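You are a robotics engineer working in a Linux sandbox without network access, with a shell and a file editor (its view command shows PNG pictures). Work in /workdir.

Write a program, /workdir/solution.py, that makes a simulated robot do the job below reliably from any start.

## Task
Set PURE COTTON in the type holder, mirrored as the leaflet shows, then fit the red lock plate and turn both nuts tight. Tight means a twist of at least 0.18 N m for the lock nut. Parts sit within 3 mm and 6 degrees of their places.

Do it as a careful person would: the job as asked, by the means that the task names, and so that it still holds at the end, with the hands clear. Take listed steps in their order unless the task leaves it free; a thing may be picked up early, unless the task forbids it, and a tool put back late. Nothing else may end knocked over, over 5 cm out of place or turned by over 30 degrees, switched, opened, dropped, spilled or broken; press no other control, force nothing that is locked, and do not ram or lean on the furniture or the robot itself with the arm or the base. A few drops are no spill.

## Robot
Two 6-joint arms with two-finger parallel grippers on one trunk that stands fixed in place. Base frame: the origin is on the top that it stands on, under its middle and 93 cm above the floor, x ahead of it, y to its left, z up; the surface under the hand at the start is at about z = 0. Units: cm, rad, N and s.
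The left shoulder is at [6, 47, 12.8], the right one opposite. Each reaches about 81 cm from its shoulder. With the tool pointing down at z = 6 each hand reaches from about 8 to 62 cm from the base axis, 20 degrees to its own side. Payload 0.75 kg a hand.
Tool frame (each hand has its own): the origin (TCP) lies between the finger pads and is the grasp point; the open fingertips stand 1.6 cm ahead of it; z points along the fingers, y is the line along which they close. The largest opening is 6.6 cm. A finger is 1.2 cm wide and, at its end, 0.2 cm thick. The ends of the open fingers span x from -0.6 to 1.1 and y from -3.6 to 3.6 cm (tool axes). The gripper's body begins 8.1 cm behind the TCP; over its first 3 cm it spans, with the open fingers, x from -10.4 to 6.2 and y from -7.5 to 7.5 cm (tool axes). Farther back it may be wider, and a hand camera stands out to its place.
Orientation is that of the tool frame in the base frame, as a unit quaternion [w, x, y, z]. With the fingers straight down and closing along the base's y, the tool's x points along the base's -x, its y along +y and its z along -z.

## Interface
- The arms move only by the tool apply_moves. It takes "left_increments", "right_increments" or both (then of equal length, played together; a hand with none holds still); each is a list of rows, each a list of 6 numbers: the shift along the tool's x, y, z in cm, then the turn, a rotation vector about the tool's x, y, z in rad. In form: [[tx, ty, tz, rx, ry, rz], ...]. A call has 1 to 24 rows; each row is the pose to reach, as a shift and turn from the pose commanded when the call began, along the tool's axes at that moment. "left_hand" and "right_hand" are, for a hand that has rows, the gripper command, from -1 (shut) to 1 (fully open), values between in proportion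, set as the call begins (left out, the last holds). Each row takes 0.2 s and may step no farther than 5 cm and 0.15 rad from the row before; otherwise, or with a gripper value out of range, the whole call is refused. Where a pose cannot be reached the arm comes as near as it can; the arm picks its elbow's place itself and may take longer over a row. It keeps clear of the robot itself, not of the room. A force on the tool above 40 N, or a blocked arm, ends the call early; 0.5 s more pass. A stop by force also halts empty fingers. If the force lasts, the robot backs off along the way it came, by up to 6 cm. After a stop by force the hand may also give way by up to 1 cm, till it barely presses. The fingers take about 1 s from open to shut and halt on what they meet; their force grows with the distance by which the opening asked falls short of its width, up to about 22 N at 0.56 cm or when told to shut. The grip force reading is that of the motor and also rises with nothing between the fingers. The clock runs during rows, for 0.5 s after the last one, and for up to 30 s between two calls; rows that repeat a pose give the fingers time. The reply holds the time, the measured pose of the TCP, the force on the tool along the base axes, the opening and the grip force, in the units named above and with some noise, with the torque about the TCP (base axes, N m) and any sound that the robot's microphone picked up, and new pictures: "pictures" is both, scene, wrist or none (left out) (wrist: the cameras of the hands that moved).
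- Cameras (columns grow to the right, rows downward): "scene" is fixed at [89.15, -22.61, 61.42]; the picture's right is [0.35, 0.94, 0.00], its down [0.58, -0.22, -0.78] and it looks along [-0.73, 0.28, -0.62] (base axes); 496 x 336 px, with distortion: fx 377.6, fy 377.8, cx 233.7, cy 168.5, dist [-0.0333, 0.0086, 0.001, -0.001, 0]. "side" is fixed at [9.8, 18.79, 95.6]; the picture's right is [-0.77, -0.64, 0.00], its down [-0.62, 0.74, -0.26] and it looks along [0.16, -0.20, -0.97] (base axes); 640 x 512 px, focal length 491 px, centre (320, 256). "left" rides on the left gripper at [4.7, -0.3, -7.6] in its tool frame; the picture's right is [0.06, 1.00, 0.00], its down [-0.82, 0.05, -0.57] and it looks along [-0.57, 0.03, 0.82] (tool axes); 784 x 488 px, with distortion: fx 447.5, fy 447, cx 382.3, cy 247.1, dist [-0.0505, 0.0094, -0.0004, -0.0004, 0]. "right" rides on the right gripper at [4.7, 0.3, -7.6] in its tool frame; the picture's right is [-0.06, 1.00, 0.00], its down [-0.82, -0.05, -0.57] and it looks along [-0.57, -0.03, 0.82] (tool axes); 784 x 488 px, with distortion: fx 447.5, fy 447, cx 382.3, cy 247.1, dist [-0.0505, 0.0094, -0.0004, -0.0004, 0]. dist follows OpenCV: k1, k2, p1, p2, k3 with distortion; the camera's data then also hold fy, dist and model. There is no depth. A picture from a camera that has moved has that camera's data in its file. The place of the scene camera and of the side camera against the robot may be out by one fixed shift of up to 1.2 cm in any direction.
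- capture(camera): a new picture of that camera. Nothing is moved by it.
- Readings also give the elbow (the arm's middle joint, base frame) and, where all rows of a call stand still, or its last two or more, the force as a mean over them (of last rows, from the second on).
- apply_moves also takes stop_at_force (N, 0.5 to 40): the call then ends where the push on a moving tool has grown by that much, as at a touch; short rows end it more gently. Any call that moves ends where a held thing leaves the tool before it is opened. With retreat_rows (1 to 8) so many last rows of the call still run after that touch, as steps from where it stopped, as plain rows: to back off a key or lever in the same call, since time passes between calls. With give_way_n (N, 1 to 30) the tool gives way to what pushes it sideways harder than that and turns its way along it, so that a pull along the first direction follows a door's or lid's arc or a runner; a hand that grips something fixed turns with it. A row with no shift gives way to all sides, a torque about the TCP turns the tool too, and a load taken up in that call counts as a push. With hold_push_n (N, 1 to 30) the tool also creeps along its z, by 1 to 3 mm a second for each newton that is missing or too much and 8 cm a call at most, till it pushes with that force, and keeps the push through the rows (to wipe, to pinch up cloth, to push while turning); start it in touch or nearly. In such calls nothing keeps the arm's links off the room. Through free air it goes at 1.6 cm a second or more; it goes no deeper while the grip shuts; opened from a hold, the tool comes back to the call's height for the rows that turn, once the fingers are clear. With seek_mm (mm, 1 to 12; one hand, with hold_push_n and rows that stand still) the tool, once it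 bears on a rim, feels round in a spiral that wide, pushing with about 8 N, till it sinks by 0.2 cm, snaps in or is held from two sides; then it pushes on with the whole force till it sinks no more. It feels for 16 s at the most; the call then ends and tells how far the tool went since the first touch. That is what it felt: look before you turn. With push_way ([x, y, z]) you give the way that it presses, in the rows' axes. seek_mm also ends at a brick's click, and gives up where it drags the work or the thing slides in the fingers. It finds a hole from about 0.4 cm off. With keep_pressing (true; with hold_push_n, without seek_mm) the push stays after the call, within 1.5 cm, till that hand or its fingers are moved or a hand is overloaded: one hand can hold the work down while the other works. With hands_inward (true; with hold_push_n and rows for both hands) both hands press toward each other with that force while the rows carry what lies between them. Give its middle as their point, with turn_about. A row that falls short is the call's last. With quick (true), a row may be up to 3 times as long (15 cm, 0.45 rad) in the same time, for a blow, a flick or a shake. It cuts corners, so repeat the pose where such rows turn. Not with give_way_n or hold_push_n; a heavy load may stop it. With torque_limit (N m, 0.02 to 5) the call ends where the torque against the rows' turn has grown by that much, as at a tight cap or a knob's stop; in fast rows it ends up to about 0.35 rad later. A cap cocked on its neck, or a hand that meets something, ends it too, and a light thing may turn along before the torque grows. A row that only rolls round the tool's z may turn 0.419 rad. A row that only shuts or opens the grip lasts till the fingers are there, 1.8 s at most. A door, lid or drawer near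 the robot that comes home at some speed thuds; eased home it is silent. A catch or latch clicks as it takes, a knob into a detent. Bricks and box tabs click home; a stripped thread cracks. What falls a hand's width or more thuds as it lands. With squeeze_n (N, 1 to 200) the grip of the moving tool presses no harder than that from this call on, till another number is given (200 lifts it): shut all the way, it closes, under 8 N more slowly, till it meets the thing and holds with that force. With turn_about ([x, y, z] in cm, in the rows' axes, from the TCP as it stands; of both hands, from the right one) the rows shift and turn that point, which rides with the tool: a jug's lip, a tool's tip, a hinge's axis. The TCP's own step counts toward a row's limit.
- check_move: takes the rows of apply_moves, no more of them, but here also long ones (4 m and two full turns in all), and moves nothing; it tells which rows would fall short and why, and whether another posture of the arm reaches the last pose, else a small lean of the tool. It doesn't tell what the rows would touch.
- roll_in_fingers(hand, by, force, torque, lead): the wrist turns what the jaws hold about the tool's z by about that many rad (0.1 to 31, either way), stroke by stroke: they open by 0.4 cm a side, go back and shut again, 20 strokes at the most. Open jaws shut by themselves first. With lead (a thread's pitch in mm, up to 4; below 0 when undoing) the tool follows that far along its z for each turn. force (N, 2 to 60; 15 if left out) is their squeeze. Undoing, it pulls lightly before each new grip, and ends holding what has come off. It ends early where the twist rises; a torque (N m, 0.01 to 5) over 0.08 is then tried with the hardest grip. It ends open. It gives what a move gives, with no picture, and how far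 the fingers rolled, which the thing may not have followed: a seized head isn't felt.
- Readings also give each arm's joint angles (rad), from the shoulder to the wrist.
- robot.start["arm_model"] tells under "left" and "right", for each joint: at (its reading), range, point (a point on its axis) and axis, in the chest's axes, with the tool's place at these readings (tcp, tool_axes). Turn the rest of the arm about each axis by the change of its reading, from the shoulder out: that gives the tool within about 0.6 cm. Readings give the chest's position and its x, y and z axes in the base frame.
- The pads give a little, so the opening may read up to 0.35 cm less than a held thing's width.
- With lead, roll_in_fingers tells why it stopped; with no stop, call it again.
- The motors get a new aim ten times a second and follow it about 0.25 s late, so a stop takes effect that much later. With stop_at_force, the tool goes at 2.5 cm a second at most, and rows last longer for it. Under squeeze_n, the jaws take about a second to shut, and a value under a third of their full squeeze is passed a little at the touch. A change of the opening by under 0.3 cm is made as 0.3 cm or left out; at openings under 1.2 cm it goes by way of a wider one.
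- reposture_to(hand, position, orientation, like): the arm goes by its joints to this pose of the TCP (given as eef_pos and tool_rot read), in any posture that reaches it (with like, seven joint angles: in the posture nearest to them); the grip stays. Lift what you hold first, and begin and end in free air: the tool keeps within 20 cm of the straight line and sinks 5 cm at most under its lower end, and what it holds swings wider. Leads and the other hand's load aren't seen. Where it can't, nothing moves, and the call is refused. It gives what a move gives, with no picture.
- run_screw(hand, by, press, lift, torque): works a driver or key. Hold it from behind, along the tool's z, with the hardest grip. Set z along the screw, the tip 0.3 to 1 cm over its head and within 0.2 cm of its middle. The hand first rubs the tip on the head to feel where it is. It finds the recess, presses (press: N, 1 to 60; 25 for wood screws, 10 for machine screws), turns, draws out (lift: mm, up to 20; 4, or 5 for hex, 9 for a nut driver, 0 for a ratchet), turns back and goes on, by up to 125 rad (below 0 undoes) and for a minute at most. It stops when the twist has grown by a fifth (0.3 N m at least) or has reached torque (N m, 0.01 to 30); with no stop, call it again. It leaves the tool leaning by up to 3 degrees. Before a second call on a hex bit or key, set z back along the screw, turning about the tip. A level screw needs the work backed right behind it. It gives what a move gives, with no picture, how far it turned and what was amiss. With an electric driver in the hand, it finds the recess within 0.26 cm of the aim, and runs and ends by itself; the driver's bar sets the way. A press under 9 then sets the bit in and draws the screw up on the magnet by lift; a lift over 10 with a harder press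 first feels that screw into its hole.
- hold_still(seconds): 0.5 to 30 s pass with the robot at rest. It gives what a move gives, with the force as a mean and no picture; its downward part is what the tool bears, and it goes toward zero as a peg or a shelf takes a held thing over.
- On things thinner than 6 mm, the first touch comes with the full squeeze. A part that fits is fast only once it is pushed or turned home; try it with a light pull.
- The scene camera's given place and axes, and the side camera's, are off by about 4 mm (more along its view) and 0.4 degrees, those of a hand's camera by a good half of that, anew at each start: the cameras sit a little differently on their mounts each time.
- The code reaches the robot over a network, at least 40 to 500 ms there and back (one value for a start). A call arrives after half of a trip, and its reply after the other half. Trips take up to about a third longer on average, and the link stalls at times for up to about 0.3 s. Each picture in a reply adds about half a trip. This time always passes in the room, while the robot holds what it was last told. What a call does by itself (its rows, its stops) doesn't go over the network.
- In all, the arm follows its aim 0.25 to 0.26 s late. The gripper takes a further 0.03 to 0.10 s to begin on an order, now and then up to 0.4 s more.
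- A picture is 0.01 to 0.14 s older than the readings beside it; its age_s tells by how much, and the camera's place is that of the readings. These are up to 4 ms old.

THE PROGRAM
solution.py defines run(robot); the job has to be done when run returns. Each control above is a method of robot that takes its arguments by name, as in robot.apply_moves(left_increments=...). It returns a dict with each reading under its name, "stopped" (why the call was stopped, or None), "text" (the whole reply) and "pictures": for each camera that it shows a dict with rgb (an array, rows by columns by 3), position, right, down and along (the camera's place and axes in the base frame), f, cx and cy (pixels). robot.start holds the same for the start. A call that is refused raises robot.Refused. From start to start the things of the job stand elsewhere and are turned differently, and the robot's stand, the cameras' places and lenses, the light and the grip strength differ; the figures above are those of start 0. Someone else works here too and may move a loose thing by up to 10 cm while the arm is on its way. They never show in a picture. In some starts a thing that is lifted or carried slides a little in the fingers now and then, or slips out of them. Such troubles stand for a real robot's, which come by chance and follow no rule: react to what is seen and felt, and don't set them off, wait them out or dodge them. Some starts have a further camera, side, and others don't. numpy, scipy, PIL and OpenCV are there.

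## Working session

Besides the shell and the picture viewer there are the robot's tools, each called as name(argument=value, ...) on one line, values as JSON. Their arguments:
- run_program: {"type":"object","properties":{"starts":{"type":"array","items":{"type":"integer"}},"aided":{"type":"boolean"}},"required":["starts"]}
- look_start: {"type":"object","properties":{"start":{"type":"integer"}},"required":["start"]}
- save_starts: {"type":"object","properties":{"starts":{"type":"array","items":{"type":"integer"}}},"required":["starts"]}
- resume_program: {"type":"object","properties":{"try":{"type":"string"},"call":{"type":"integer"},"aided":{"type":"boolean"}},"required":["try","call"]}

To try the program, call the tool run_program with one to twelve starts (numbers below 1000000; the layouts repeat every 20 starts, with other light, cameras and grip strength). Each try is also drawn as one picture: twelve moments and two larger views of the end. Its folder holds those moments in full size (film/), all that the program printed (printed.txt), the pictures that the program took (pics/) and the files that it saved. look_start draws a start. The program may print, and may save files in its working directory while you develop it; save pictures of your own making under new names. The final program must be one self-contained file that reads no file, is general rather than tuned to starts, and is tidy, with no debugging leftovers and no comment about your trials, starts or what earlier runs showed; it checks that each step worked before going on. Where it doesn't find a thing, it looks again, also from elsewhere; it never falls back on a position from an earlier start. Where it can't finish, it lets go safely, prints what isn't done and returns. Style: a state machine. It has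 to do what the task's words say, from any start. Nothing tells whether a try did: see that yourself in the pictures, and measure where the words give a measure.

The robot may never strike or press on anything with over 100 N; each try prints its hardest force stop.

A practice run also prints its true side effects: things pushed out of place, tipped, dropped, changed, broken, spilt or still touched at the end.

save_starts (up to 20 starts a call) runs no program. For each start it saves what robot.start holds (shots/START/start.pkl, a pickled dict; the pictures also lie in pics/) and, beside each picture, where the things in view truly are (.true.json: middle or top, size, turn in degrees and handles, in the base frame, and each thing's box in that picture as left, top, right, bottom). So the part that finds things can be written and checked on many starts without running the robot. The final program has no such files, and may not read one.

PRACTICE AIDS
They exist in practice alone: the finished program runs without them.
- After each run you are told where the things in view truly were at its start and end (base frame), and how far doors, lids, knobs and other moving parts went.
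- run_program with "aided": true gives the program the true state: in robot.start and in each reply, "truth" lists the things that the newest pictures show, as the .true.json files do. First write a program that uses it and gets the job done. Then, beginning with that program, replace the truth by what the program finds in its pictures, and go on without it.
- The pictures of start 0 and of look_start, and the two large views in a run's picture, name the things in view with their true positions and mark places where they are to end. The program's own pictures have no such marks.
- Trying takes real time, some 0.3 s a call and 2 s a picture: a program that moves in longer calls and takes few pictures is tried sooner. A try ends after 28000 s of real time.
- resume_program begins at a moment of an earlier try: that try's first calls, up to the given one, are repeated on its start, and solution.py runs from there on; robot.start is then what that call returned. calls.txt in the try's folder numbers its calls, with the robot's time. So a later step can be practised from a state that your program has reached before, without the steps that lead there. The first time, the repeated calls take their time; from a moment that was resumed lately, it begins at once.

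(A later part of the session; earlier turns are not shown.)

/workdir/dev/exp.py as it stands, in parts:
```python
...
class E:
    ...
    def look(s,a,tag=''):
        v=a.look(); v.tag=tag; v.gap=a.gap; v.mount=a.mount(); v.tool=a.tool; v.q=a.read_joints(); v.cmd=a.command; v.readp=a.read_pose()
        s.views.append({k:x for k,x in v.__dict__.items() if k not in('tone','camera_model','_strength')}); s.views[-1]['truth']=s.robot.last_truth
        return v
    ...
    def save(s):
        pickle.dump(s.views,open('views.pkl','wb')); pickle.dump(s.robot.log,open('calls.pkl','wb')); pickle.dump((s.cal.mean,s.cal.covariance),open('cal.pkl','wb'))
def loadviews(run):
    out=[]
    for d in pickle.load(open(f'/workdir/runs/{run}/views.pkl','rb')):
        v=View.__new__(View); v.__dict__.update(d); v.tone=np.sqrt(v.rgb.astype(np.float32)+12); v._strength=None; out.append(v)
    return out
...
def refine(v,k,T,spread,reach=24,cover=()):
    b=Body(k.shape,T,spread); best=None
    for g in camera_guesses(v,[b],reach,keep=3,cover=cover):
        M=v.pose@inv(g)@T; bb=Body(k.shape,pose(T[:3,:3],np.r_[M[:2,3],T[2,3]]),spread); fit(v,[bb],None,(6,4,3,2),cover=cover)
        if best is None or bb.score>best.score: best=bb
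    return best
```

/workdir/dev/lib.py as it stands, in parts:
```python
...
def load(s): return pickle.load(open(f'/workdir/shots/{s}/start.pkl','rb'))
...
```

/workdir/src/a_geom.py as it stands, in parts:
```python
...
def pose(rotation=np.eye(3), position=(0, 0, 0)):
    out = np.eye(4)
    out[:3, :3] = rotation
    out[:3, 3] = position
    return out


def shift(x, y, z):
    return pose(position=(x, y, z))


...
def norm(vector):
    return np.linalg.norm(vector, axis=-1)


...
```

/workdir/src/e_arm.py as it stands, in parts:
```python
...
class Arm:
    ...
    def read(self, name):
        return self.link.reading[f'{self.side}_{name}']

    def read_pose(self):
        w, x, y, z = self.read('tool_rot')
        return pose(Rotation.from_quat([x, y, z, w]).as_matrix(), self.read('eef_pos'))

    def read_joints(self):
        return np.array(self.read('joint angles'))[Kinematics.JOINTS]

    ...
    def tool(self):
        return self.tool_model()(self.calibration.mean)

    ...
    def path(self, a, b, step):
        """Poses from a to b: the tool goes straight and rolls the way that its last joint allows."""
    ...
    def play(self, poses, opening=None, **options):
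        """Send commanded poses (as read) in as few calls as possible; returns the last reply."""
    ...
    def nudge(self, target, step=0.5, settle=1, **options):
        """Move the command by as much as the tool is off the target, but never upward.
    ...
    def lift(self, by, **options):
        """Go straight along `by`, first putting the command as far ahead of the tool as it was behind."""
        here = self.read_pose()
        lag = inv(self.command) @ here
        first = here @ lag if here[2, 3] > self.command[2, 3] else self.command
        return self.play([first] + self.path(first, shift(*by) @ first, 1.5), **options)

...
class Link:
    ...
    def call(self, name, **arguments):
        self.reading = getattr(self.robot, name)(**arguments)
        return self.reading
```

```bash
cd /workdir; cat runs/009_start13/printed.txt | cut -c1-200 | head -90
```

```text
start t=81.3 F=[-4.3, -6.1, 5.9] gap=2.34 gf=22.9 lag=[-0.17  0.07  0.64] 
     q [ 1.02  0.45  1.5  -0.05  1.23 -0.09] tq [-0.33, 0.18, 0.02] pos [30.09 -8.54  6.28] ['taken']
    [('type h', [25.7, -2.6, 2.7], -32.0, 0, [1.1, 4.2]), ('lock n', [30.5, -8.7, 4.8], 173.0, 1, [4.1, 5.5])]
fwd t=84.3 F=[0.7, 4.1, 4.3] gap=2.34 gf=22.8 lag=[-0.18  0.24  0.49] 
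     q [ 1.02  0.45  1.51 -0.05  1.22  2.59] tq [-0.3, 0.15, 0.04] pos [30.08 -8.38  6.05] []
    [('type h', [25.7, -2.6, 2.7], -32.0, 0, [1.1, 4.2]), ('lock n', [30.4, -8.8, 4.6], 19.0, 2, [3.9, 5.3])]
open t=86.2 F=[-2.7, -4.4, -1.4] gap=4.82 gf=0.1 lag=[-0.14  0.23  0.49] 
     q [ 1.02  0.45  1.51 -0.05  1.22  2.59] tq [0.31, -0.1, 0.04] pos [30.12 -8.39  6.05] []
    [('type h', [25.7, -2.6, 2.7], -32.0, 0, [1.1, 4.2]), ('lock n', [30.4, -8.7, 4.2], 19.0, 0, [3.6, 4.9])]
    nut 0.7109016117357554 [30.06 -8.39  3.92] in tool [ 0.08 -0.07  2.12]
back t=89.7 F=[1.1, 2.3, 2.5] gap=4.82 gf=0.1 lag=[0.02 0.15 0.39] 
     q [ 1.02  0.45  1.51 -0.05  1.21 -2.58] tq [0.02, -0.06, 0.01] pos [30.28 -8.47  5.95] []
    [('type h', [25.7, -2.6, 2.7], -32.0, 0, [1.1, 4.2]), ('lock n', [30.4, -8.7, 4.2], 19.0, 0, [3.6, 4.9])]
    nut 0.7348410920174167 [30.02 -8.56  3.71] in tool [-0.24 -0.14  2.24]
    off [0.07 0.   1.93]
shut t=93.4 F=[4.3, 4.2, 2.6] gap=2.38 gf=23.4 lag=[0.18 0.08 0.07] 
     q [ 1.03  0.45  1.52 -0.05  1.21 -2.58] tq [-0.01, 0.31, 0.02] pos [29.93 -8.52  5.63] []
fwd t=98.7 F=[2.8, 3.0, 3.9] gap=2.34 gf=23.2 lag=[ 0.19 -0.13  0.05] 
     q [ 1.03  0.45  1.52 -0.05  1.21  2.59] tq [-0.36, 0.15, 0.09] pos [29.94 -8.74  5.53] []
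    [('type h', [25.7, -2.7, 2.7], -32.0, 0, [1.1, 4.2]), ('lock n', [30.2, -8.9, 4.2], 79.0, 0, [3.5, 4.8])]
open t=100.7 F=[-2.1, -4.0, -1.4] gap=4.85 gf=0.1 lag=[ 0.24 -0.15  0.06] 
     q [ 1.03  0.45  1.52 -0.06  1.21  2.59] tq [0.31, -0.13, 0.01] pos [29.99 -8.76  5.54] []
    [('type h', [25.7, -2.7, 2.7], -32.0, 0, [1.1, 4.2]), ('lock n', [30.2, -8.9, 4.2], 79.0, 0, [3.5, 4.8])]
    nut 0.7655407839316237 [29.94 -8.58  3.76] in tool [ 0.27 -0.04  1.77]
back t=104.1 F=[-0.2, -0.8, 0.2] gap=4.85 gf=0.0 lag=[ 0.06 -0.01 -0.01] 
     q [ 1.03  0.45  1.52 -0.05  1.21 -2.59] tq [-0.13, 0.11, -0.05] pos [29.81 -8.63  5.47] []
    [('type h', [25.7, -2.7, 2.7], -32.0, 0, [1.1, 4.2]), ('lock n', [30.2, -8.9, 4.2], 79.0, 0, [3.5, 4.8])]
    nut 0.8054861753131936 [29.84 -8.73  3.5 ] in tool [0.02 0.03 1.98]
    off [0.02 0.03 1.98]
shut t=105.9 F=[4.7, 6.3, 5.5] gap=2.38 gf=22.7 lag=[ 0.09 -0.02 -0.01] 
     q [ 1.03  0.45  1.52 -0.05  1.21 -2.6 ] tq [-0.18, 0.34, 0.02] pos [29.84 -8.63  5.47] []
fwd t=111.2 F=[-1.9, -7.0, -1.2] gap=2.34 gf=23.3 lag=[ 0.15 -0.16  0.02] 
     q [ 1.03  0.45  1.52 -0.06  1.21  2.6 ] tq [0.24, 0.03, 0.04] pos [29.91 -8.77  5.42] []
    [('type h', [25.6, -2.7, 2.7], -33.0, 0, [1.1, 4.2]), ('lock n', [30.2, -8.9, 4.1], 138.0, 0, [3.4, 4.7])]
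open t=113.5 F=[-1.2, -3.8, -0.2] gap=4.85 gf=0.2 lag=[ 0.2  -0.19  0.03] 
     q [ 1.03  0.45  1.52 -0.06  1.21  2.6 ] tq [0.3, -0.09, -0.02] pos [29.96 -8.81  5.43] []
    [('type h', [25.6, -2.7, 2.7], -33.0, 0, [1.1, 4.2]), ('lock n', [30.2, -8.9, 4.1], 138.0, 0, [3.4, 4.7])]
    nut 0.6716346718885138 [29.91 -8.83  3.43] in tool [ 0.07 -0.06  1.99]
back t=117.0 F=[0.0, 0.6, 0.2] gap=4.85 gf=0.0 lag=[0.14 0.03 0.01] 
     q [ 1.03  0.46  1.52 -0.05  1.2  -2.59] tq [0.02, -0.11, -0.02] pos [29.91 -8.59  5.41] []
    [('type h', [25.6, -2.7, 2.7], -33.0, 0, [1.1, 4.2]), ('lock n', [30.2, -8.9, 4.1], 138.0, 0, [3.4, 4.7])]
    nut 0.7977738287765372 [29.78 -8.77  3.38] in tool [-0.16  0.02  2.03]
    off [ 0.01 -0.01  1.89]
shut t=120.8 F=[7.1, 9.9, 4.1] gap=2.38 gf=23.0 lag=[ 0.21  0.05 -0.19] 
     q [ 1.03  0.45  1.54 -0.05  1.2  -2.59] tq [-0.19, 0.26, 0.01] pos [29.74 -8.73  5.21] []
fwd t=126.1 F=[5.0, 5.5, 3.4] gap=2.34 gf=23.2 lag=[ 0.26 -0.18 -0.14] 
     q [ 1.02  0.45  1.54 -0.05  1.2   2.59] tq [-0.36, 0.26, 0.03] pos [29.8  -8.97  5.18] []
    [('type h', [25.6, -2.8, 2.7], -33.0, 0, [1.1, 4.2]), ('lock n', [30.1, -9.1, 4.0], -161.0, 0, [3.3, 4.6])]
open t=128.4 F=[-2.7, -4.5, -1.1] gap=4.85 gf=0.1 lag=[ 0.31 -0.2  -0.13] 
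     q [ 1.03  0.45  1.54 -0.06  1.2   2.59] tq [0.28, -0.04, -0.01] pos [29.85 -8.99  5.19] []
    [('type h', [25.6, -2.8, 2.7], -33.0, 0, [1.1, 4.2]), ('lock n', [30.1, -9.1, 4.0], -161.0, 0, [3.3, 4.6])]
    nut 0.6870750960696042 [29.78 -8.78  3.59] in tool [ 0.3  -0.05  1.58]
back t=131.9 F=[-0.1, -0.7, -2.5] gap=4.85 gf=0.0 lag=[ 0.05 -0.01 -0.2 ] 
     q [ 1.03  0.45  1.54 -0.05  1.19 -2.59] tq [0.2, -0.04, -0.01] pos [29.58 -8.81  5.12] []
    [('type h', [25.6, -2.8, 2.7], -33.0, 0, [1.1, 4.2]), ('lock n', [30.1, -9.1, 4.0], -161.0, 0, [3.3, 4.6])]
    nut 0.7325186023887563 [29.81 -8.84  3.53] in tool [0.22 0.09 1.59]
    off [0.07 0.04 1.75]
shut t=135.5 F=[-6.8, -10.6, 0.0] gap=2.34 gf=23.2 lag=[-0.2  -0.06  0.04] 
     q [ 1.03  0.45  1.53 -0.05  1.2  -2.61] tq [0.38, -0.23, 0.04] pos [29.8  -8.77  5.35] []
fwd t=140.8 F=[-2.5, -1.7, 2.4] gap=2.34 gf=22.6 lag=[-0.21 -0.02  0.1 ] 
     q [ 1.03  0.46  1.53 -0.05  1.2   2.6 ] tq [-0.13, 0.11, 0.05] pos [29.79 -8.75  5.33] []
    [('type h', [25.6, -2.8, 2.7], -33.0, 0, [1.1, 4.2]), ('lock n', [30.1, -9.0, 3.9], -102.0, 0, [3.3, 4.6])]
open t=142.3 F=[-1.1, -0.5, 1.3] gap=4.82 gf=0.0 lag=[-0.13  0.06  0.08] 
     q [ 1.03  0.46  1.53 -0.05  1.2   2.6 ] tq [-0.24, 0.21, -0.03] pos [29.87 -8.66  5.31] []
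    [('type h', [25.6, -2.8, 2.7], -33.0, 0, [1.1, 4.2]), ('lock n', [30.1, -9.0, 3.9], -102.0, 0, [3.3, 4.6])]
    nut 0.7206038159141221 [29.81 -8.73  3.5 ] in tool [ 0.02 -0.07  1.81]
back t=146.0 F=[-2.5, -3.4, 0.5] gap=4.82 gf=0.0 lag=[-0.03  0.14  0.1 ] 
     q [ 1.02  0.46  1.53 -0.05  1.2  -2.6 ] tq [-0.03, -0.06, 0.03] pos [29.97 -8.58  5.33] []
    [('type h', [25.6, -2.8, 2.7], -33.0, 0, [1.1, 4.2]), ('lock n', [30.1, -9.0, 3.9], -102.0, 0, [3.3, 4.6])]
    nut 0.7371881119674841 [29.83 -8.82  3.43] in tool [-0.2   0.06  1.91]
    off [ 0.07 -0.06  1.62]
shut t=150.5 F=[1.6, 2.7, 1.0] gap=2.34 gf=22.9 lag=[ 0.02  0.13 -0.18] 
     q [ 1.03  0.46  1.54 -0.05  1.19 -2.6 ] tq [0.22, 0.01, 0.03] pos [29.79 -8.78  5.05] []
fwd t=156.1 F=[3.8, 6.1, 2.7] gap=2.34 gf=22.4 lag=[-0.01  0.1  -0.11] 
     q [ 1.03  0.46  1.54 -0.05  1.19  2.59] tq [-0.33, 0.2, 0.04] pos [29.77 -8.81  5.04] []
    [('type h', [25.6, -2.8, 2.7], -33.0, 0, [1.1, 4.2]), ('lock n', [30.1, -9.1, 3.8], -42.0, 0, [3.2, 4.5])]
open t=157.5 F=[-0.4, -0.2, -1.7] gap=4.82 gf=0.1 lag=[ 0.02  0.07 -0.12] 
     q [ 1.03  0.46  1.54 -0.05  1.19  2.6 ] tq [0.31, -0.08, 0.03] pos [29.8  -8.84  5.03] []
    [('type h', [25.6, -2.8, 2.7], -33.0, 0, [1.1, 4.2]), ('lock n', [30.1, -9.1, 3.8], -42.0, 0, [3.2, 4.5])]
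    nut 0.7423514674927738 [29.76 -8.77  3.4 ] in tool [ 0.14 -0.03  1.63]
back t=161.2 F=[0.7, 1.4, -1.9] gap=4.82 gf=0.1 lag=[ 0.01  0.04 -0.17] 
     q [ 1.03  0.46  1.54 -0.05  1.19 -2.6 ] tq [0.24, -0.23, 0.0] pos [29.79 -8.86  4.98] []
    [('type h', [25.6, -2.8, 2.7], -33.0, 0, [1.1, 4.2]), ('lock n', [30.1, -9.1, 3.8], -42.0, 0, [3.2, 4.5])]
    nut 0.8361665688189189 [29.65 -8.92  3.13] in tool [-0.11 -0.09  1.86]
    off [-0.06 -0.03  1.87]
shut t=165.0 F=[1.9, 0.2, -0.4] gap=2.38 gf=22.7 lag=[ 0.23  0.03 -0.17] 
     q [ 1.03  0.45  1.54 -0.06  1.19 -2.59] tq [0.28, -0.26, 0.02] pos [29.72 -8.83  4.98] []
fwd t=170.3 F=[7.0, 7.6, 5.7] gap=2.34 gf=23.5 lag=[ 0.22 -0.03 -0.12] 
     q [ 1.03  0.45  1.54 -0.05  1.19  2.6 ] tq [-0.26, 0.29, 0.01] pos [29.72 -8.89  4.95] []
    [('type h', [25.6, -2.8, 2.7], -34.0, 0, [1.1, 4.2]), ('lock n', [30.0, -9.2, 3.7], 18.0, 0, [3.1, 4.4])]
```

```bash
cd /workdir
tail -14 runs/009_start13/calls.txt; python3 -c "
import pickle
L=pickle.load(open('runs/009_start13/calls.pkl','rb'))
for i,(t,n,k,r) in list(enumerate(L))[-12:]: print(i,n,r['time'],r['right_finger_gap'],r['right_joint angles'][6],r['stopped'])
"
```

```text
136 184.4 s apply_moves
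137 185.1 s apply_moves
138 185.2 s capture
139 186.6 s apply_moves
140 186.7 s capture
141 190.3 s apply_moves
142 190.4 s capture
143 192.0 s apply_moves
144 195.5 s apply_moves
145 195.5 s capture
146 197.3 s apply_moves
147 198.3 s apply_moves
148 199.9 s apply_moves
149 199.9 s captureTraceback (most recent call last):
  File "<string>", line 4, in <module>
    for i,(t,n,k,r) in list(enumerate(L))[-12:]: print(i,n,r['time'],r['right_finger_gap'],r['right_joint angles'][6],r['stopped'])
                                                           ~^^^^^^^^
KeyError: 'time'
```

```bash
cd /workdir; cat > solution.py <<'EOF'
import sys; sys.path.insert(0,'/workdir/dev')
from exp import *
def run(robot):
    st0=load(13); robot.start['arm_model']=st0['arm_model']
    e=E(robot,'/workdir/runs/007_start13/cal.pkl'); L,a=e.arms['left'],e.arms['right']; cal=e.cal
    def tr(tag):
        v=e.look(a,tag); return [(t['name'][:6],t['centre'],t['yaw'],t['foot_top_z'][0]) for t in e.robot.last_truth if ('nut' in t['name'] and t['centre'][2]>2) or 'holder' in t['name']]
    try:
        print(tr('s'))
        for i in range(30):
            r=a.play([a.command@pose(rot(Z*.12))]*3)
            print('q %.3f'%a.read_joints()[5],'tz',a.read('wrist_torque')[2],'gap',a.gap,a.read('contact_force'),tr('t'),r['stopped'])
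            if a.gap<2: break
        a.play([a.command]*2,opening=4.8); a.lift(Z*5); tr('end')
    finally: e.save()
EOF
```

```text
(no output)
```

resume_program(try="009_start13", call=143, aided=true)

```text
start 13: the program ran to its end; ended at 218 s after 38 calls; force stops 0; side effects: none; picture: runs/010_start13/film.png
truly, at the start (base frame, cm): type holder middle [25.7, -2.6, 2.7], turned -32.0 degrees; diamond type middle [17.9, 11.5, 2.3], turned 39.0 degrees; letter e type middle [22.3, -15.6, 2.3], turned 88.0 degrees; letter r type middle [20.5, -22.5, 2.3], turned -12.0 degrees; letter u type middle [31.9, -15.6, 2.3], turned 150.0 degrees; letter p type middle [43.4, -3.7, 2.3], turned -55.0 degrees; diamond type middle [31.5, -29.9, 1.1], turned 13.0 degrees; letter n type middle [48.6, -10.4, 2.3], turned -151.0 degrees; letter o type middle [48.3, 11.1, 2.3], turned -2.0 degrees; letter t type middle [19.6, -26.5, 2.3], turned 159.0 degrees; letter t type middle [27.0, 18.1, 2.3], turned -154.0 degrees; letter o type middle [43.9, -24.9, 2.3], turned -114.0 degrees; letter c type middle [37.2, 10.5, 2.3], turned 103.0 degrees; lock plate middle [42.0, 2.5, 1.6], turned -90.0 degrees; lock nut middle [45.6, -20.0, 1.8], turned 175.0 degrees; lock nut middle [41.6, 11.9, 1.8], turned 146.0 degrees
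truly, at the end (base frame, cm): type holder middle [25.4, -1.8, 2.7], turned -30.0 degrees; diamond type middle [17.9, 11.5, 2.3], turned 39.0 degrees; letter e type middle [22.3, -15.6, 2.3], turned 88.0 degrees; letter r type middle [20.5, -22.5, 2.3], turned -12.0 degrees; letter u type middle [31.9, -15.6, 2.3], turned 150.0 degrees; letter p type middle [43.4, -3.7, 2.3], turned -55.0 degrees; diamond type middle [31.5, -29.9, 1.1], turned 13.0 degrees; letter n type middle [48.6, -10.4, 2.3], turned -151.0 degrees; letter o type middle [48.3, 11.1, 2.3], turned -2.0 degrees; letter t type middle [19.6, -26.5, 2.3], turned 159.0 degrees; letter t type middle [27.0, 18.1, 2.3], turned -154.0 degrees; letter o type middle [43.9, -24.9, 2.3], turned -114.0 degrees; letter c type middle [37.2, 10.5, 2.3], turned 103.0 degrees; lock plate middle [30.7, -4.8, 2.5], turned -29.0 degrees; lock nut middle [30.3, -7.8, 3.6], turned 17.0 degrees; lock nut middle [41.6, 11.9, 1.8], turned 146.0 degrees
[('type h', [25.6, -2.9, 2.7], -34.0, 1.1), ('lock n', [30.0, -9.2, 3.7], 78.0, 3.0)]
q -2.489 tz 0.05 gap 2.34 [0.5, 0.7, -0.3] [('type h', [25.6, -2.9, 2.7], -34.0, 1.1), ('lock n', [30.0, -9.2, 3.7], 72.0, 3.0)] None
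q -2.368 tz 0.05 gap 2.34 [1.4, 1.7, 1.5] [('type h', [25.6, -2.9, 2.7], -34.0, 1.1), ('lock n', [30.0, -9.2, 3.7], 65.0, 3.0)] None
q -2.246 tz 0.08 gap 2.34 [0.4, 0.8, 0.4] [('type h', [25.6, -2.9, 2.7], -34.0, 1.1), ('lock n', [30.0, -9.2, 3.7], 57.0, 3.0)] None
q -2.135 tz 0.06 gap 2.34 [0.2, 0.4, -0.3] [('type h', [25.6, -2.9, 2.7], -34.0, 1.1), ('lock n', [30.0, -9.2, 3.7], 51.0, 3.0)] None
q -2.009 tz 0.06 gap 2.34 [0.2, 2.5, 0.5] [('type h', [25.6, -2.9, 2.7], -34.0, 1.1), ('lock n', [30.0, -9.2, 3.7], 44.0, 3.0)] None
q -1.888 tz 0.08 gap 2.34 [-0.6, 0.3, 0.3] [('type h', [25.6, -2.9, 2.7], -34.0, 1.1), ('lock n', [30.0, -9.2, 3.7], 36.0, 3.0)] None
q -1.766 tz 0.07 gap 2.34 [1.1, 3.1, 1.6] [('type h', [25.6, -2.9, 2.7], -34.0, 1.1), ('lock n', [30.0, -9.2, 3.7], 29.0, 3.0)] None
q -1.651 tz 0.14 gap 2.34 [1.1, 0.5, -0.2] [('type h', [25.6, -2.9, 2.7], -34.0, 1.1), ('lock n', [30.0, -9.2, 3.7], 23.0, 3.0)] None
q -1.536 tz 0.22 gap 2.34 [0.1, -1.2, 0.5] [('type h', [25.6, -2.9, 2.7], -34.0, 1.1), ('lock n', [30.0, -9.2, 3.6], 17.0, 3.0)] None
q -1.421 tz 0.26 gap 2.38 [0.4, -1.5, 0.2] [('type h', [25.6, -2.9, 2.7], -34.0, 1.1), ('lock n', [30.0, -9.2, 3.6], 14.0, 3.0)] None
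q -1.295 tz 0.25 gap 2.38 [1.4, 0.1, 1.3] [('type h', [25.6, -2.9, 2.7], -34.0, 1.1), ('lock n', [30.0, -9.2, 3.6], 14.0, 3.0)] None
q -1.171 tz 0.19 gap 2.31 [1.3, 0.3, 1.5] [('type h', [25.6, -2.9, 2.7], -34.0, 1.1), ('lock n', [30.0, -9.2, 3.6], 14.0, 3.0)] None
q -1.063 tz 0.29 gap 2.31 [3.1, 1.1, 3.5] [('type h', [25.6, -2.8, 2.7], -34.0, 1.1), ('lock n', [30.0, -9.2, 3.6], 14.0, 3.0)] None
q -0.922 tz 0.04 gap 2.18 [2.2, -3.0, 1.4] [('type h', [25.6, -2.7, 2.7], -33.0, 1.1), ('lock n', [30.1, -9.0, 3.6], 15.0, 3.0)] None
q -0.812 tz 0.15 gap 2.08 [-0.7, -8.0, -0.5] [('type h', [25.6, -2.6, 2.7], -33.0, 1.1), ('lock n', [30.1, -8.8, 3.6], 15.0, 3.0)] None
q -0.693 tz 0.17 gap 2.01 [2.5, -4.4, 2.0] [('type h', [25.6, -2.5, 2.7], -32.0, 1.1), ('lock n', [30.2, -8.7, 3.6], 15.0, 3.0)] None
q -0.565 tz -0.02 gap 0.0 [-1.1, -3.9, -0.5] [('type h', [25.4, -1.8, 2.7], -30.0, 1.1), ('lock n', [30.3, -7.8, 3.6], 17.0, 3.0)] stopped in row 3 (right hand): the held thing left the tool; the commanded pose is now the measured one
```

```bash
cd /workdir; cat runs/010_start13/printed.txt | cut -c1-200
```

```text
[('type h', [25.6, -2.9, 2.7], -34.0, 1.1), ('lock n', [30.0, -9.2, 3.7], 78.0, 3.0)]
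q -2.489 tz 0.05 gap 2.34 [0.5, 0.7, -0.3] [('type h', [25.6, -2.9, 2.7], -34.0, 1.1), ('lock n', [30.0, -9.2, 3.7], 72.0, 3.0)] None
q -2.368 tz 0.05 gap 2.34 [1.4, 1.7, 1.5] [('type h', [25.6, -2.9, 2.7], -34.0, 1.1), ('lock n', [30.0, -9.2, 3.7], 65.0, 3.0)] None
q -2.246 tz 0.08 gap 2.34 [0.4, 0.8, 0.4] [('type h', [25.6, -2.9, 2.7], -34.0, 1.1), ('lock n', [30.0, -9.2, 3.7], 57.0, 3.0)] None
q -2.135 tz 0.06 gap 2.34 [0.2, 0.4, -0.3] [('type h', [25.6, -2.9, 2.7], -34.0, 1.1), ('lock n', [30.0, -9.2, 3.7], 51.0, 3.0)] None
q -2.009 tz 0.06 gap 2.34 [0.2, 2.5, 0.5] [('type h', [25.6, -2.9, 2.7], -34.0, 1.1), ('lock n', [30.0, -9.2, 3.7], 44.0, 3.0)] None
q -1.888 tz 0.08 gap 2.34 [-0.6, 0.3, 0.3] [('type h', [25.6, -2.9, 2.7], -34.0, 1.1), ('lock n', [30.0, -9.2, 3.7], 36.0, 3.0)] None
q -1.766 tz 0.07 gap 2.34 [1.1, 3.1, 1.6] [('type h', [25.6, -2.9, 2.7], -34.0, 1.1), ('lock n', [30.0, -9.2, 3.7], 29.0, 3.0)] None
q -1.651 tz 0.14 gap 2.34 [1.1, 0.5, -0.2] [('type h', [25.6, -2.9, 2.7], -34.0, 1.1), ('lock n', [30.0, -9.2, 3.7], 23.0, 3.0)] None
q -1.536 tz 0.22 gap 2.34 [0.1, -1.2, 0.5] [('type h', [25.6, -2.9, 2.7], -34.0, 1.1), ('lock n', [30.0, -9.2, 3.6], 17.0, 3.0)] None
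q -1.421 tz 0.26 gap 2.38 [0.4, -1.5, 0.2] [('type h', [25.6, -2.9, 2.7], -34.0, 1.1), ('lock n', [30.0, -9.2, 3.6], 14.0, 3.0)] None
q -1.295 tz 0.25 gap 2.38 [1.4, 0.1, 1.3] [('type h', [25.6, -2.9, 2.7], -34.0, 1.1), ('lock n', [30.0, -9.2, 3.6], 14.0, 3.0)] None
q -1.171 tz 0.19 gap 2.31 [1.3, 0.3, 1.5] [('type h', [25.6, -2.9, 2.7], -34.0, 1.1), ('lock n', [30.0, -9.2, 3.6], 14.0, 3.0)] None
q -1.063 tz 0.29 gap 2.31 [3.1, 1.1, 3.5] [('type h', [25.6, -2.8, 2.7], -34.0, 1.1), ('lock n', [30.0, -9.2, 3.6], 14.0, 3.0)] None
q -0.922 tz 0.04 gap 2.18 [2.2, -3.0, 1.4] [('type h', [25.6, -2.7, 2.7], -33.0, 1.1), ('lock n', [30.1, -9.0, 3.6], 15.0, 3.0)] None
q -0.812 tz 0.15 gap 2.08 [-0.7, -8.0, -0.5] [('type h', [25.6, -2.6, 2.7], -33.0, 1.1), ('lock n', [30.1, -8.8, 3.6], 15.0, 3.0)] None
q -0.693 tz 0.17 gap 2.01 [2.5, -4.4, 2.0] [('type h', [25.6, -2.5, 2.7], -32.0, 1.1), ('lock n', [30.2, -8.7, 3.6], 15.0, 3.0)] None
q -0.565 tz -0.02 gap 0.0 [-1.1, -3.9, -0.5] [('type h', [25.4, -1.8, 2.7], -30.0, 1.1), ('lock n', [30.3, -7.8, 3.6], 17.0, 3.0)] stopped in row 3 (right hand): the held thing left the tool; the comm
```

```bash
cd /workdir
cat > solution.py <<'EOF'
import sys; sys.path.insert(0,'/workdir/dev')
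from exp import *
def run(robot):
    st0=load(13); robot.start['arm_model']=st0['arm_model']
    e=E(robot,'/workdir/runs/007_start13/cal.pkl'); L,a=e.arms['left'],e.arms['right']; cal=e.cal
    a.command=[v for v in loadviews('009_start13') if v.tag=='back'][-1].cmd
    N=shift(29.66,-9.0,3.1)
    def tr(tag):
        v=e.look(a,tag); T=[t for t in e.robot.last_truth if ('nut' in t['name'] and t['centre'][2]>2) or 'holder' in t['name']]
        return v,(T[1]['yaw']-T[0]['yaw'],T[0]['centre'][:2],T[0]['yaw'])
    def roll(to,rate=.4,**k):
        by=to-a.read_joints()[5]; n=int(np.ceil(abs(by)/rate))
        return a.play([a.command@pose(rot(Z*by*i/n)) for i in list(range(1,n+1))+[n]],**k)
    def centre(N,x):
        b=refine(tr('c')[0],NUT,pose(position=N[:3,3]),np.array([.5,.5,.1,.005,.005,.001])); N=b.pose
        for j in range(4):
            T=a.tool; off=((inv(T)@N)[:3,3]-[x,0,0])*[1,1,0]
            if norm(off)<.06: break
            g=a.command@shift(*off); a.play([g,g])
        print('  nut in tool',(inv(a.tool)@N)[:3,3],'%.2f'%b.score); return N
    def tighten(n,step=.1):
        out=[]
        for i in range(n):
            r=a.play([a.command@pose(rot(Z*step))]*2); out.append((a.read('wrist_torque')[2],a.gap,tr('t')[1][0]))
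            if a.gap<2.3 or (len(out)>2 and out[-1][2]==out[-3][2]): break
        print('  ',out)
    def loosen():
        a.play([a.command]*2,opening=4.8); roll(-1.5); a.play([a.command]*4,opening=0); roll(-2.1,.1); a.play([a.command]*2,opening=4.8); print('loosened',tr('l')[1])
    try:
        N=centre(N,0.); a.play([a.command]*4,opening=0); roll(-1.9,.2); a.play([a.command]*2,opening=4.8)
        for name,x,dz in(('x.3',.3,0),('x.15',.15,0),('high',.15,.5),('high x0',0,0)):
            print(name)
            if dz: a.lift(Z*1.5); a.nudge(shift(0,0,5.45-a.tool[2,3])@a.tool); a.nudge(shift(0,0,5.4-a.tool[2,3])@a.tool)
            N=centre(N,x); a.play([a.command]*5,opening=0); print('  gf',a.read('grip_force'),a.tool[2,3]); tighten(12); print('  ',tr('e')[1])
            loosen()
        roll(-.5); N=centre(N,.1)
        r=e.link.call('roll_in_fingers',hand='right',by=3.,force=20,torque=.3,lead=1.0); a.command=a.read_pose()
        print([l for l in r['text'].split('\n') if not l.startswith(('left','chest'))],tr('e')[1])
        a.play([a.command]*2,opening=4.8); a.lift(Z*5); tr('end')
    finally: e.save()
EOF
```

```text
(no output)
```

resume_program(try="009_start13", call=142, aided=true)

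```text
start 13: the program ran to its end; ended at 297 s after 127 calls; force stops 0; side effects: none; picture: runs/011_start13/film.png
truly, at the start (base frame, cm): type holder middle [25.7, -2.6, 2.7], turned -32.0 degrees; diamond type middle [17.9, 11.5, 2.3], turned 39.0 degrees; letter e type middle [22.3, -15.6, 2.3], turned 88.0 degrees; letter r type middle [20.5, -22.5, 2.3], turned -12.0 degrees; letter u type middle [31.9, -15.6, 2.3], turned 150.0 degrees; letter p type middle [43.4, -3.7, 2.3], turned -55.0 degrees; diamond type middle [31.5, -29.9, 1.1], turned 13.0 degrees; letter n type middle [48.6, -10.4, 2.3], turned -151.0 degrees; letter o type middle [48.3, 11.1, 2.3], turned -2.0 degrees; letter t type middle [19.6, -26.5, 2.3], turned 159.0 degrees; letter t type middle [27.0, 18.1, 2.3], turned -154.0 degrees; letter o type middle [43.9, -24.9, 2.3], turned -114.0 degrees; letter c type middle [37.2, 10.5, 2.3], turned 103.0 degrees; lock plate middle [42.0, 2.5, 1.6], turned -90.0 degrees; lock nut middle [45.6, -20.0, 1.8], turned 175.0 degrees; lock nut middle [41.6, 11.9, 1.8], turned 146.0 degrees
truly, at the end (base frame, cm): type holder middle [25.5, -2.9, 2.7], turned -34.0 degrees; diamond type middle [17.9, 11.5, 2.3], turned 39.0 degrees; letter e type middle [22.3, -15.6, 2.3], turned 88.0 degrees; letter r type middle [20.5, -22.5, 2.3], turned -12.0 degrees; letter u type middle [31.9, -15.6, 2.3], turned 150.0 degrees; letter p type middle [43.4, -3.7, 2.3], turned -55.0 degrees; diamond type middle [31.5, -29.9, 1.1], turned 13.0 degrees; letter n type middle [48.6, -10.4, 2.3], turned -151.0 degrees; letter o type middle [48.3, 11.1, 2.3], turned -2.0 degrees; letter t type middle [19.6, -26.5, 2.3], turned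 159.0 degrees; letter t type middle [27.0, 18.1, 2.3], turned -154.0 degrees; letter o type middle [43.9, -24.9, 2.3], turned -114.0 degrees; letter c type middle [37.2, 10.5, 2.3], turned 103.0 degrees; lock plate middle [30.6, -6.3, 2.6], turned -35.0 degrees; lock nut middle [29.9, -9.3, 3.7], turned 39.0 degrees; lock nut middle [41.6, 11.9, 1.8], turned 146.0 degrees
  nut in tool [-0.07 -0.01  1.86] 0.78
x.3
  nut in tool [ 0.27 -0.01  2.03] 0.79
  gf 22.7 4.989379792033248
   [(0.04, 2.38, 65.0), (0.05, 2.38, 59.0), (0.19, 2.38, 55.0), (0.24, 2.38, 50.0), (0.22, 2.38, 47.0), (0.18, 2.41, 47.0), (0.16, 2.41, 46.0), (0.14, 2.38, 46.0), (0.15, 2.34, 46.0)]
   (46.0, [25.5, -2.9], -34.0)
loosened (78.0, [25.6, -2.6], -33.0)
x.15
  nut in tool [0.06 0.04 2.3 ] 0.76
  gf 22.5 5.230469269602938
   [(0.03, 2.38, 72.0), (0.04, 2.38, 67.0), (0.09, 2.38, 61.0), (0.1, 2.38, 56.0), (0.16, 2.34, 52.0), (0.24, 2.38, 50.0), (0.25, 2.38, 47.0), (0.17, 2.41, 47.0), (0.19, 2.41, 47.0)]
   (47.0, [25.6, -2.6], -33.0)
loosened (78.0, [25.6, -2.6], -33.0)
high
  nut in tool [0.18 0.03 2.89] 0.76
  gf 16.8 6.126354320848884
   [(0.0, 0.0, 78.0)]
   (78.0, [25.6, -2.8], -34.0)
loosened (78.0, [25.6, -2.8], -34.0)
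high x0
  nut in tool [-0.   -0.03  2.64] 0.77
  gf 22.9 5.5039404434932635
   [(0.08, 2.38, 74.0), (0.03, 2.38, 68.0), (0.01, 2.38, 63.0), (0.11, 2.34, 58.0), (0.15, 2.34, 54.0), (0.21, 2.38, 50.0), (0.25, 2.38, 48.0), (0.2, 2.41, 48.0), (0.18, 2.41, 47.0), (0.13, 2.38, 47.0), (0.08, 2.34, 47.0)]
   (47.0, [25.5, -2.9], -34.0)
loosened (78.0, [25.5, -2.9], -34.0)
  nut in tool [0.09 0.06 3.13] 0.73
['time: 293.4', 'right_eef_pos: [29.78, -8.61, 5.94]', 'right_tool_rot: [-0.015, -0.701, 0.712, -0.034]', 'right_contact_force: [0.9, -0.6, 0.0]', 'right_mean force: [-0.05, -0.58, 0.31]', 'right_wrist_torque: [-0.14, 0.15, -0.03]', 'right_finger_gap: 0.0', 'right_grip_force: 18.1', 'right_joint angles: [1.042, 0.445, 0.0, 1.517, -0.061, 1.225, -0.492]', 'right_elbow: [15.18, -31.21, 37.29]', 'fingers rolled: 0.0', 'strokes: 0', 'stopped: the jaws are shut, and hold nothing'] (73.0, [25.5, -2.9], -34.0)
```

```bash
cd /workdir; cat runs/011_start13/printed.txt | cut -c1-700
```

```text
  nut in tool [-0.07 -0.01  1.86] 0.78
x.3
  nut in tool [ 0.27 -0.01  2.03] 0.79
  gf 22.7 4.989379792033248
   [(0.04, 2.38, 65.0), (0.05, 2.38, 59.0), (0.19, 2.38, 55.0), (0.24, 2.38, 50.0), (0.22, 2.38, 47.0), (0.18, 2.41, 47.0), (0.16, 2.41, 46.0), (0.14, 2.38, 46.0), (0.15, 2.34, 46.0)]
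   (46.0, [25.5, -2.9], -34.0)
loosened (78.0, [25.6, -2.6], -33.0)
x.15
  nut in tool [0.06 0.04 2.3 ] 0.76
  gf 22.5 5.230469269602938
   [(0.03, 2.38, 72.0), (0.04, 2.38, 67.0), (0.09, 2.38, 61.0), (0.1, 2.38, 56.0), (0.16, 2.34, 52.0), (0.24, 2.38, 50.0), (0.25, 2.38, 47.0), (0.17, 2.41, 47.0), (0.19, 2.41, 47.0)]
   (47.0, [25.6, -2.6], -33.0)
loosened (78.0, [25.6, -2.6], -33.0)
high
  nut in tool [0.18 0.03 2.89] 0.76
  gf 16.8 6.126354320848884
   [(0.0, 0.0, 78.0)]
   (78.0, [25.6, -2.8], -34.0)
loosened (78.0, [25.6, -2.8], -34.0)
high x0
  nut in tool [-0.   -0.03  2.64] 0.77
  gf 22.9 5.5039404434932635
   [(0.08, 2.38, 74.0), (0.03, 2.38, 68.0), (0.01, 2.38, 63.0), (0.11, 2.34, 58.0), (0.15, 2.34, 54.0), (0.21, 2.38, 50.0), (0.25, 2.38, 48.0), (0.2, 2.41, 48.0), (0.18, 2.41, 47.0), (0.13, 2.38, 47.0), (0.08, 2.34, 47.0)]
   (47.0, [25.5, -2.9], -34.0)
loosened (78.0, [25.5, -2.9], -34.0)
  nut in tool [0.09 0.06 3.13] 0.73
['time: 293.4', 'right_eef_pos: [29.78, -8.61, 5.94]', 'right_tool_rot: [-0.015, -0.701, 0.712, -0.034]', 'right_contact_force: [0.9, -0.6, 0.0]', 'right_mean force: [-0.05, -0.58, 0.31]', 'right_wrist_torque: [-0.14, 0.15, -0.03]', 'right_finger_gap: 0.0', 'right_grip_force: 18.1', 'right_joint angles: [1.042, 0.445, 0.0, 1.517, -0.061, 1.225, -0.492]', 'right_elbow: [15.18, -31.21, 37.29]', 'fingers rolled: 0.0', 'strokes: 0', 'stopped: the jaws are shut, and hold nothing'] (73.0, [25.5, -2.9], -34.0)
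```

```bash
cd /workdir; python3 - <<'EOF'
s=open('solution.py').read()
i=s.index("    try:\n        N=centre")
s=s[:i]+'''    try:
        N=centre(N,0.1); a.play([a.command]*4,opening=0); roll(-1.9,.2); a.play([a.command]*2,opening=4.8); roll(-.8); N=centre(N,.1)
        r=e.link.call('roll_in_fingers',hand='right',by=3.,force=20,torque=.3,lead=1.0); a.command=a.read_pose()
        print([l for l in r['text'].split('\\n') if not l.startswith(('left','chest'))],tr('e')[1]); a.play([a.command]*2,opening=4.8)
        for name,rows,k in(('slow',[.1,.2,.3,.4,.4],{}),('fast',[.41,.41,.41],{}),('fast.6',[.3,.7,.7,.7],{}),('quick',[.8,.8,.8],dict(quick=True))):
            for q in(-1,-.85,-.7):
                roll(q); N=centre(N,.1); a.play([a.command]*5,opening=0); g=a.gap
                try: r=a.play([a.command@pose(rot(Z*x)) for x in rows],**k)
                except robot.Refused as x: print(x); a.play([a.command]*2,opening=4.8); break
                print(name,q,g,a.gap,'tz',a.read('wrist_torque')[2],'z %.2f'%a.tool[2,3],tr('e')[1],r['stopped'],[l for l in r['text'].split('\\n') if not l.startswith(('left','chest','right','time'))]); a.play([a.command]*2,opening=4.8)
        a.play([a.command]*2,opening=4.8); a.lift(Z*5); tr('end')
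    finally: e.save()
'''
open('solution.py','w').write(s)
EOF
```

```text
(no output)
```

resume_program(try="009_start13", call=142, aided=true)

```text
start 13: the program ran to its end; ended at 310 s after 109 calls; force stops 0; side effects: none; picture: runs/012_start13/film.png
truly, at the start (base frame, cm): type holder middle [25.7, -2.6, 2.7], turned -32.0 degrees; diamond type middle [17.9, 11.5, 2.3], turned 39.0 degrees; letter e type middle [22.3, -15.6, 2.3], turned 88.0 degrees; letter r type middle [20.5, -22.5, 2.3], turned -12.0 degrees; letter u type middle [31.9, -15.6, 2.3], turned 150.0 degrees; letter p type middle [43.4, -3.7, 2.3], turned -55.0 degrees; diamond type middle [31.5, -29.9, 1.1], turned 13.0 degrees; letter n type middle [48.6, -10.4, 2.3], turned -151.0 degrees; letter o type middle [48.3, 11.1, 2.3], turned -2.0 degrees; letter t type middle [19.6, -26.5, 2.3], turned 159.0 degrees; letter t type middle [27.0, 18.1, 2.3], turned -154.0 degrees; letter o type middle [43.9, -24.9, 2.3], turned -114.0 degrees; letter c type middle [37.2, 10.5, 2.3], turned 103.0 degrees; lock plate middle [42.0, 2.5, 1.6], turned -90.0 degrees; lock nut middle [45.6, -20.0, 1.8], turned 175.0 degrees; lock nut middle [41.6, 11.9, 1.8], turned 146.0 degrees
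truly, at the end (base frame, cm): type holder middle [25.7, -2.7, 2.7], turned -32.0 degrees; diamond type middle [17.9, 11.5, 2.3], turned 39.0 degrees; letter e type middle [22.3, -15.6, 2.3], turned 88.0 degrees; letter r type middle [20.5, -22.5, 2.3], turned -12.0 degrees; letter u type middle [31.9, -15.6, 2.3], turned 150.0 degrees; letter p type middle [43.4, -3.7, 2.3], turned -55.0 degrees; diamond type middle [31.5, -29.9, 1.1], turned 13.0 degrees; letter n type middle [48.6, -10.4, 2.3], turned -151.0 degrees; letter o type middle [48.3, 11.1, 2.3], turned -2.0 degrees; letter t type middle [19.6, -26.5, 2.3], turned 159.0 degrees; letter t type middle [27.0, 18.1, 2.3], turned -154.0 degrees; letter o type middle [43.9, -24.9, 2.3], turned -114.0 degrees; letter c type middle [37.2, 10.5, 2.3], turned 103.0 degrees; lock plate middle [31.0, -6.0, 2.5], turned -32.0 degrees; lock nut middle [30.3, -8.9, 3.6], turned 12.0 degrees; lock nut middle [41.6, 11.9, 1.8], turned 146.0 degrees
  nut in tool [ 0.1  -0.    1.83] 0.78
  nut in tool [ 0.09 -0.    2.27] 0.73
['time: 212.9', 'right_eef_pos: [30.17, -9.29, 4.81]', 'right_tool_rot: [0.023, 0.544, 0.839, -0.022]', 'right_contact_force: [3.8, 6.8, 2.1]', 'right_mean force: [4.23, 7.46, 2.64]', 'right_wrist_torque: [-0.31, 0.1, 0.03]', 'right_finger_gap: 3.8', 'right_grip_force: 0.0', 'right_joint angles: [1.021, 0.449, 0.0, 1.553, -0.049, 1.183, 2.19]', 'right_elbow: [15.61, -31.3, 37.3]', 'fingers rolled: 3.002', 'strokes: 2'] (48.0, [25.6, -2.8], -33.0)
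  nut in tool [0.19 0.09 2.23] 0.78
slow -1 2.34 2.38 tz 0.13 z 5.25 (46.0, [25.6, -2.8], -33.0) None []
  nut in tool [ 0.1  -0.03  2.23] 0.74
slow -0.85 2.38 2.34 tz 0.24 z 5.20 (46.0, [25.6, -2.8], -33.0) None []
  nut in tool [0.09 0.02 2.25] 0.76
slow -0.7 2.41 2.38 tz 0.21 z 5.23 (46.0, [25.6, -2.8], -33.0) None []
  nut in tool [ 0.02 -0.09  1.87] 0.74
fast -1 2.34 2.38 tz 0.09 z 4.84 (46.0, [25.6, -2.8], -33.0) None []
  nut in tool [0.05 0.   1.97] 0.72
fast -0.85 2.38 2.34 tz 0.26 z 5.11 (46.0, [25.6, -2.8], -33.0) None []
  nut in tool [ 0.01 -0.05  1.89] 0.74
fast -0.7 2.41 2.38 tz 0.31 z 4.90 (44.0, [25.6, -2.8], -33.0) None []
  nut in tool [ 0.14 -0.04  1.83] 0.71
fast.6 -1 2.34 2.38 tz 0.3 z 5.03 (44.0, [25.6, -2.8], -33.0) None []
  nut in tool [0.13 0.05 1.93] 0.70
fast.6 -0.85 2.38 2.41 tz 0.1 z 4.95 (44.0, [25.6, -2.8], -33.0) None []
  nut in tool [ 0.07 -0.04  1.91] 0.72
fast.6 -0.7 2.41 2.38 tz 0.04 z 5.02 (44.0, [25.6, -2.8], -33.0) None []
  nut in tool [ 0.17 -0.01  1.8 ] 0.72
row 1 steps farther than a row can; nothing moved
```

```bash
cd /workdir; cat runs/012_start13/printed.txt | cut -c1-900
```

```text
  nut in tool [ 0.1  -0.    1.83] 0.78
  nut in tool [ 0.09 -0.    2.27] 0.73
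['time: 212.9', 'right_eef_pos: [30.17, -9.29, 4.81]', 'right_tool_rot: [0.023, 0.544, 0.839, -0.022]', 'right_contact_force: [3.8, 6.8, 2.1]', 'right_mean force: [4.23, 7.46, 2.64]', 'right_wrist_torque: [-0.31, 0.1, 0.03]', 'right_finger_gap: 3.8', 'right_grip_force: 0.0', 'right_joint angles: [1.021, 0.449, 0.0, 1.553, -0.049, 1.183, 2.19]', 'right_elbow: [15.61, -31.3, 37.3]', 'fingers rolled: 3.002', 'strokes: 2'] (48.0, [25.6, -2.8], -33.0)
  nut in tool [0.19 0.09 2.23] 0.78
slow -1 2.34 2.38 tz 0.13 z 5.25 (46.0, [25.6, -2.8], -33.0) None []
  nut in tool [ 0.1  -0.03  2.23] 0.74
slow -0.85 2.38 2.34 tz 0.24 z 5.20 (46.0, [25.6, -2.8], -33.0) None []
  nut in tool [0.09 0.02 2.25] 0.76
slow -0.7 2.41 2.38 tz 0.21 z 5.23 (46.0, [25.6, -2.8], -33.0) None []
  nut in tool [ 0.02 -0.09  1.87] 0.74
fast -1 2.34 2.38 tz 0.09 z 4.84 (46.0, [25.6, -2.8], -33.0) None []
  nut in tool [0.05 0.   1.97] 0.72
fast -0.85 2.38 2.34 tz 0.26 z 5.11 (46.0, [25.6, -2.8], -33.0) None []
  nut in tool [ 0.01 -0.05  1.89] 0.74
fast -0.7 2.41 2.38 tz 0.31 z 4.90 (44.0, [25.6, -2.8], -33.0) None []
  nut in tool [ 0.14 -0.04  1.83] 0.71
fast.6 -1 2.34 2.38 tz 0.3 z 5.03 (44.0, [25.6, -2.8], -33.0) None []
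  nut in tool [0.13 0.05 1.93] 0.70
fast.6 -0.85 2.38 2.41 tz 0.1 z 4.95 (44.0, [25.6, -2.8], -33.0) None []
  nut in tool [ 0.07 -0.04  1.91] 0.72
fast.6 -0.7 2.41 2.38 tz 0.04 z 5.02 (44.0, [25.6, -2.8], -33.0) None []
  nut in tool [ 0.17 -0.01  1.8 ] 0.72
row 1 steps farther than a row can; nothing moved
```

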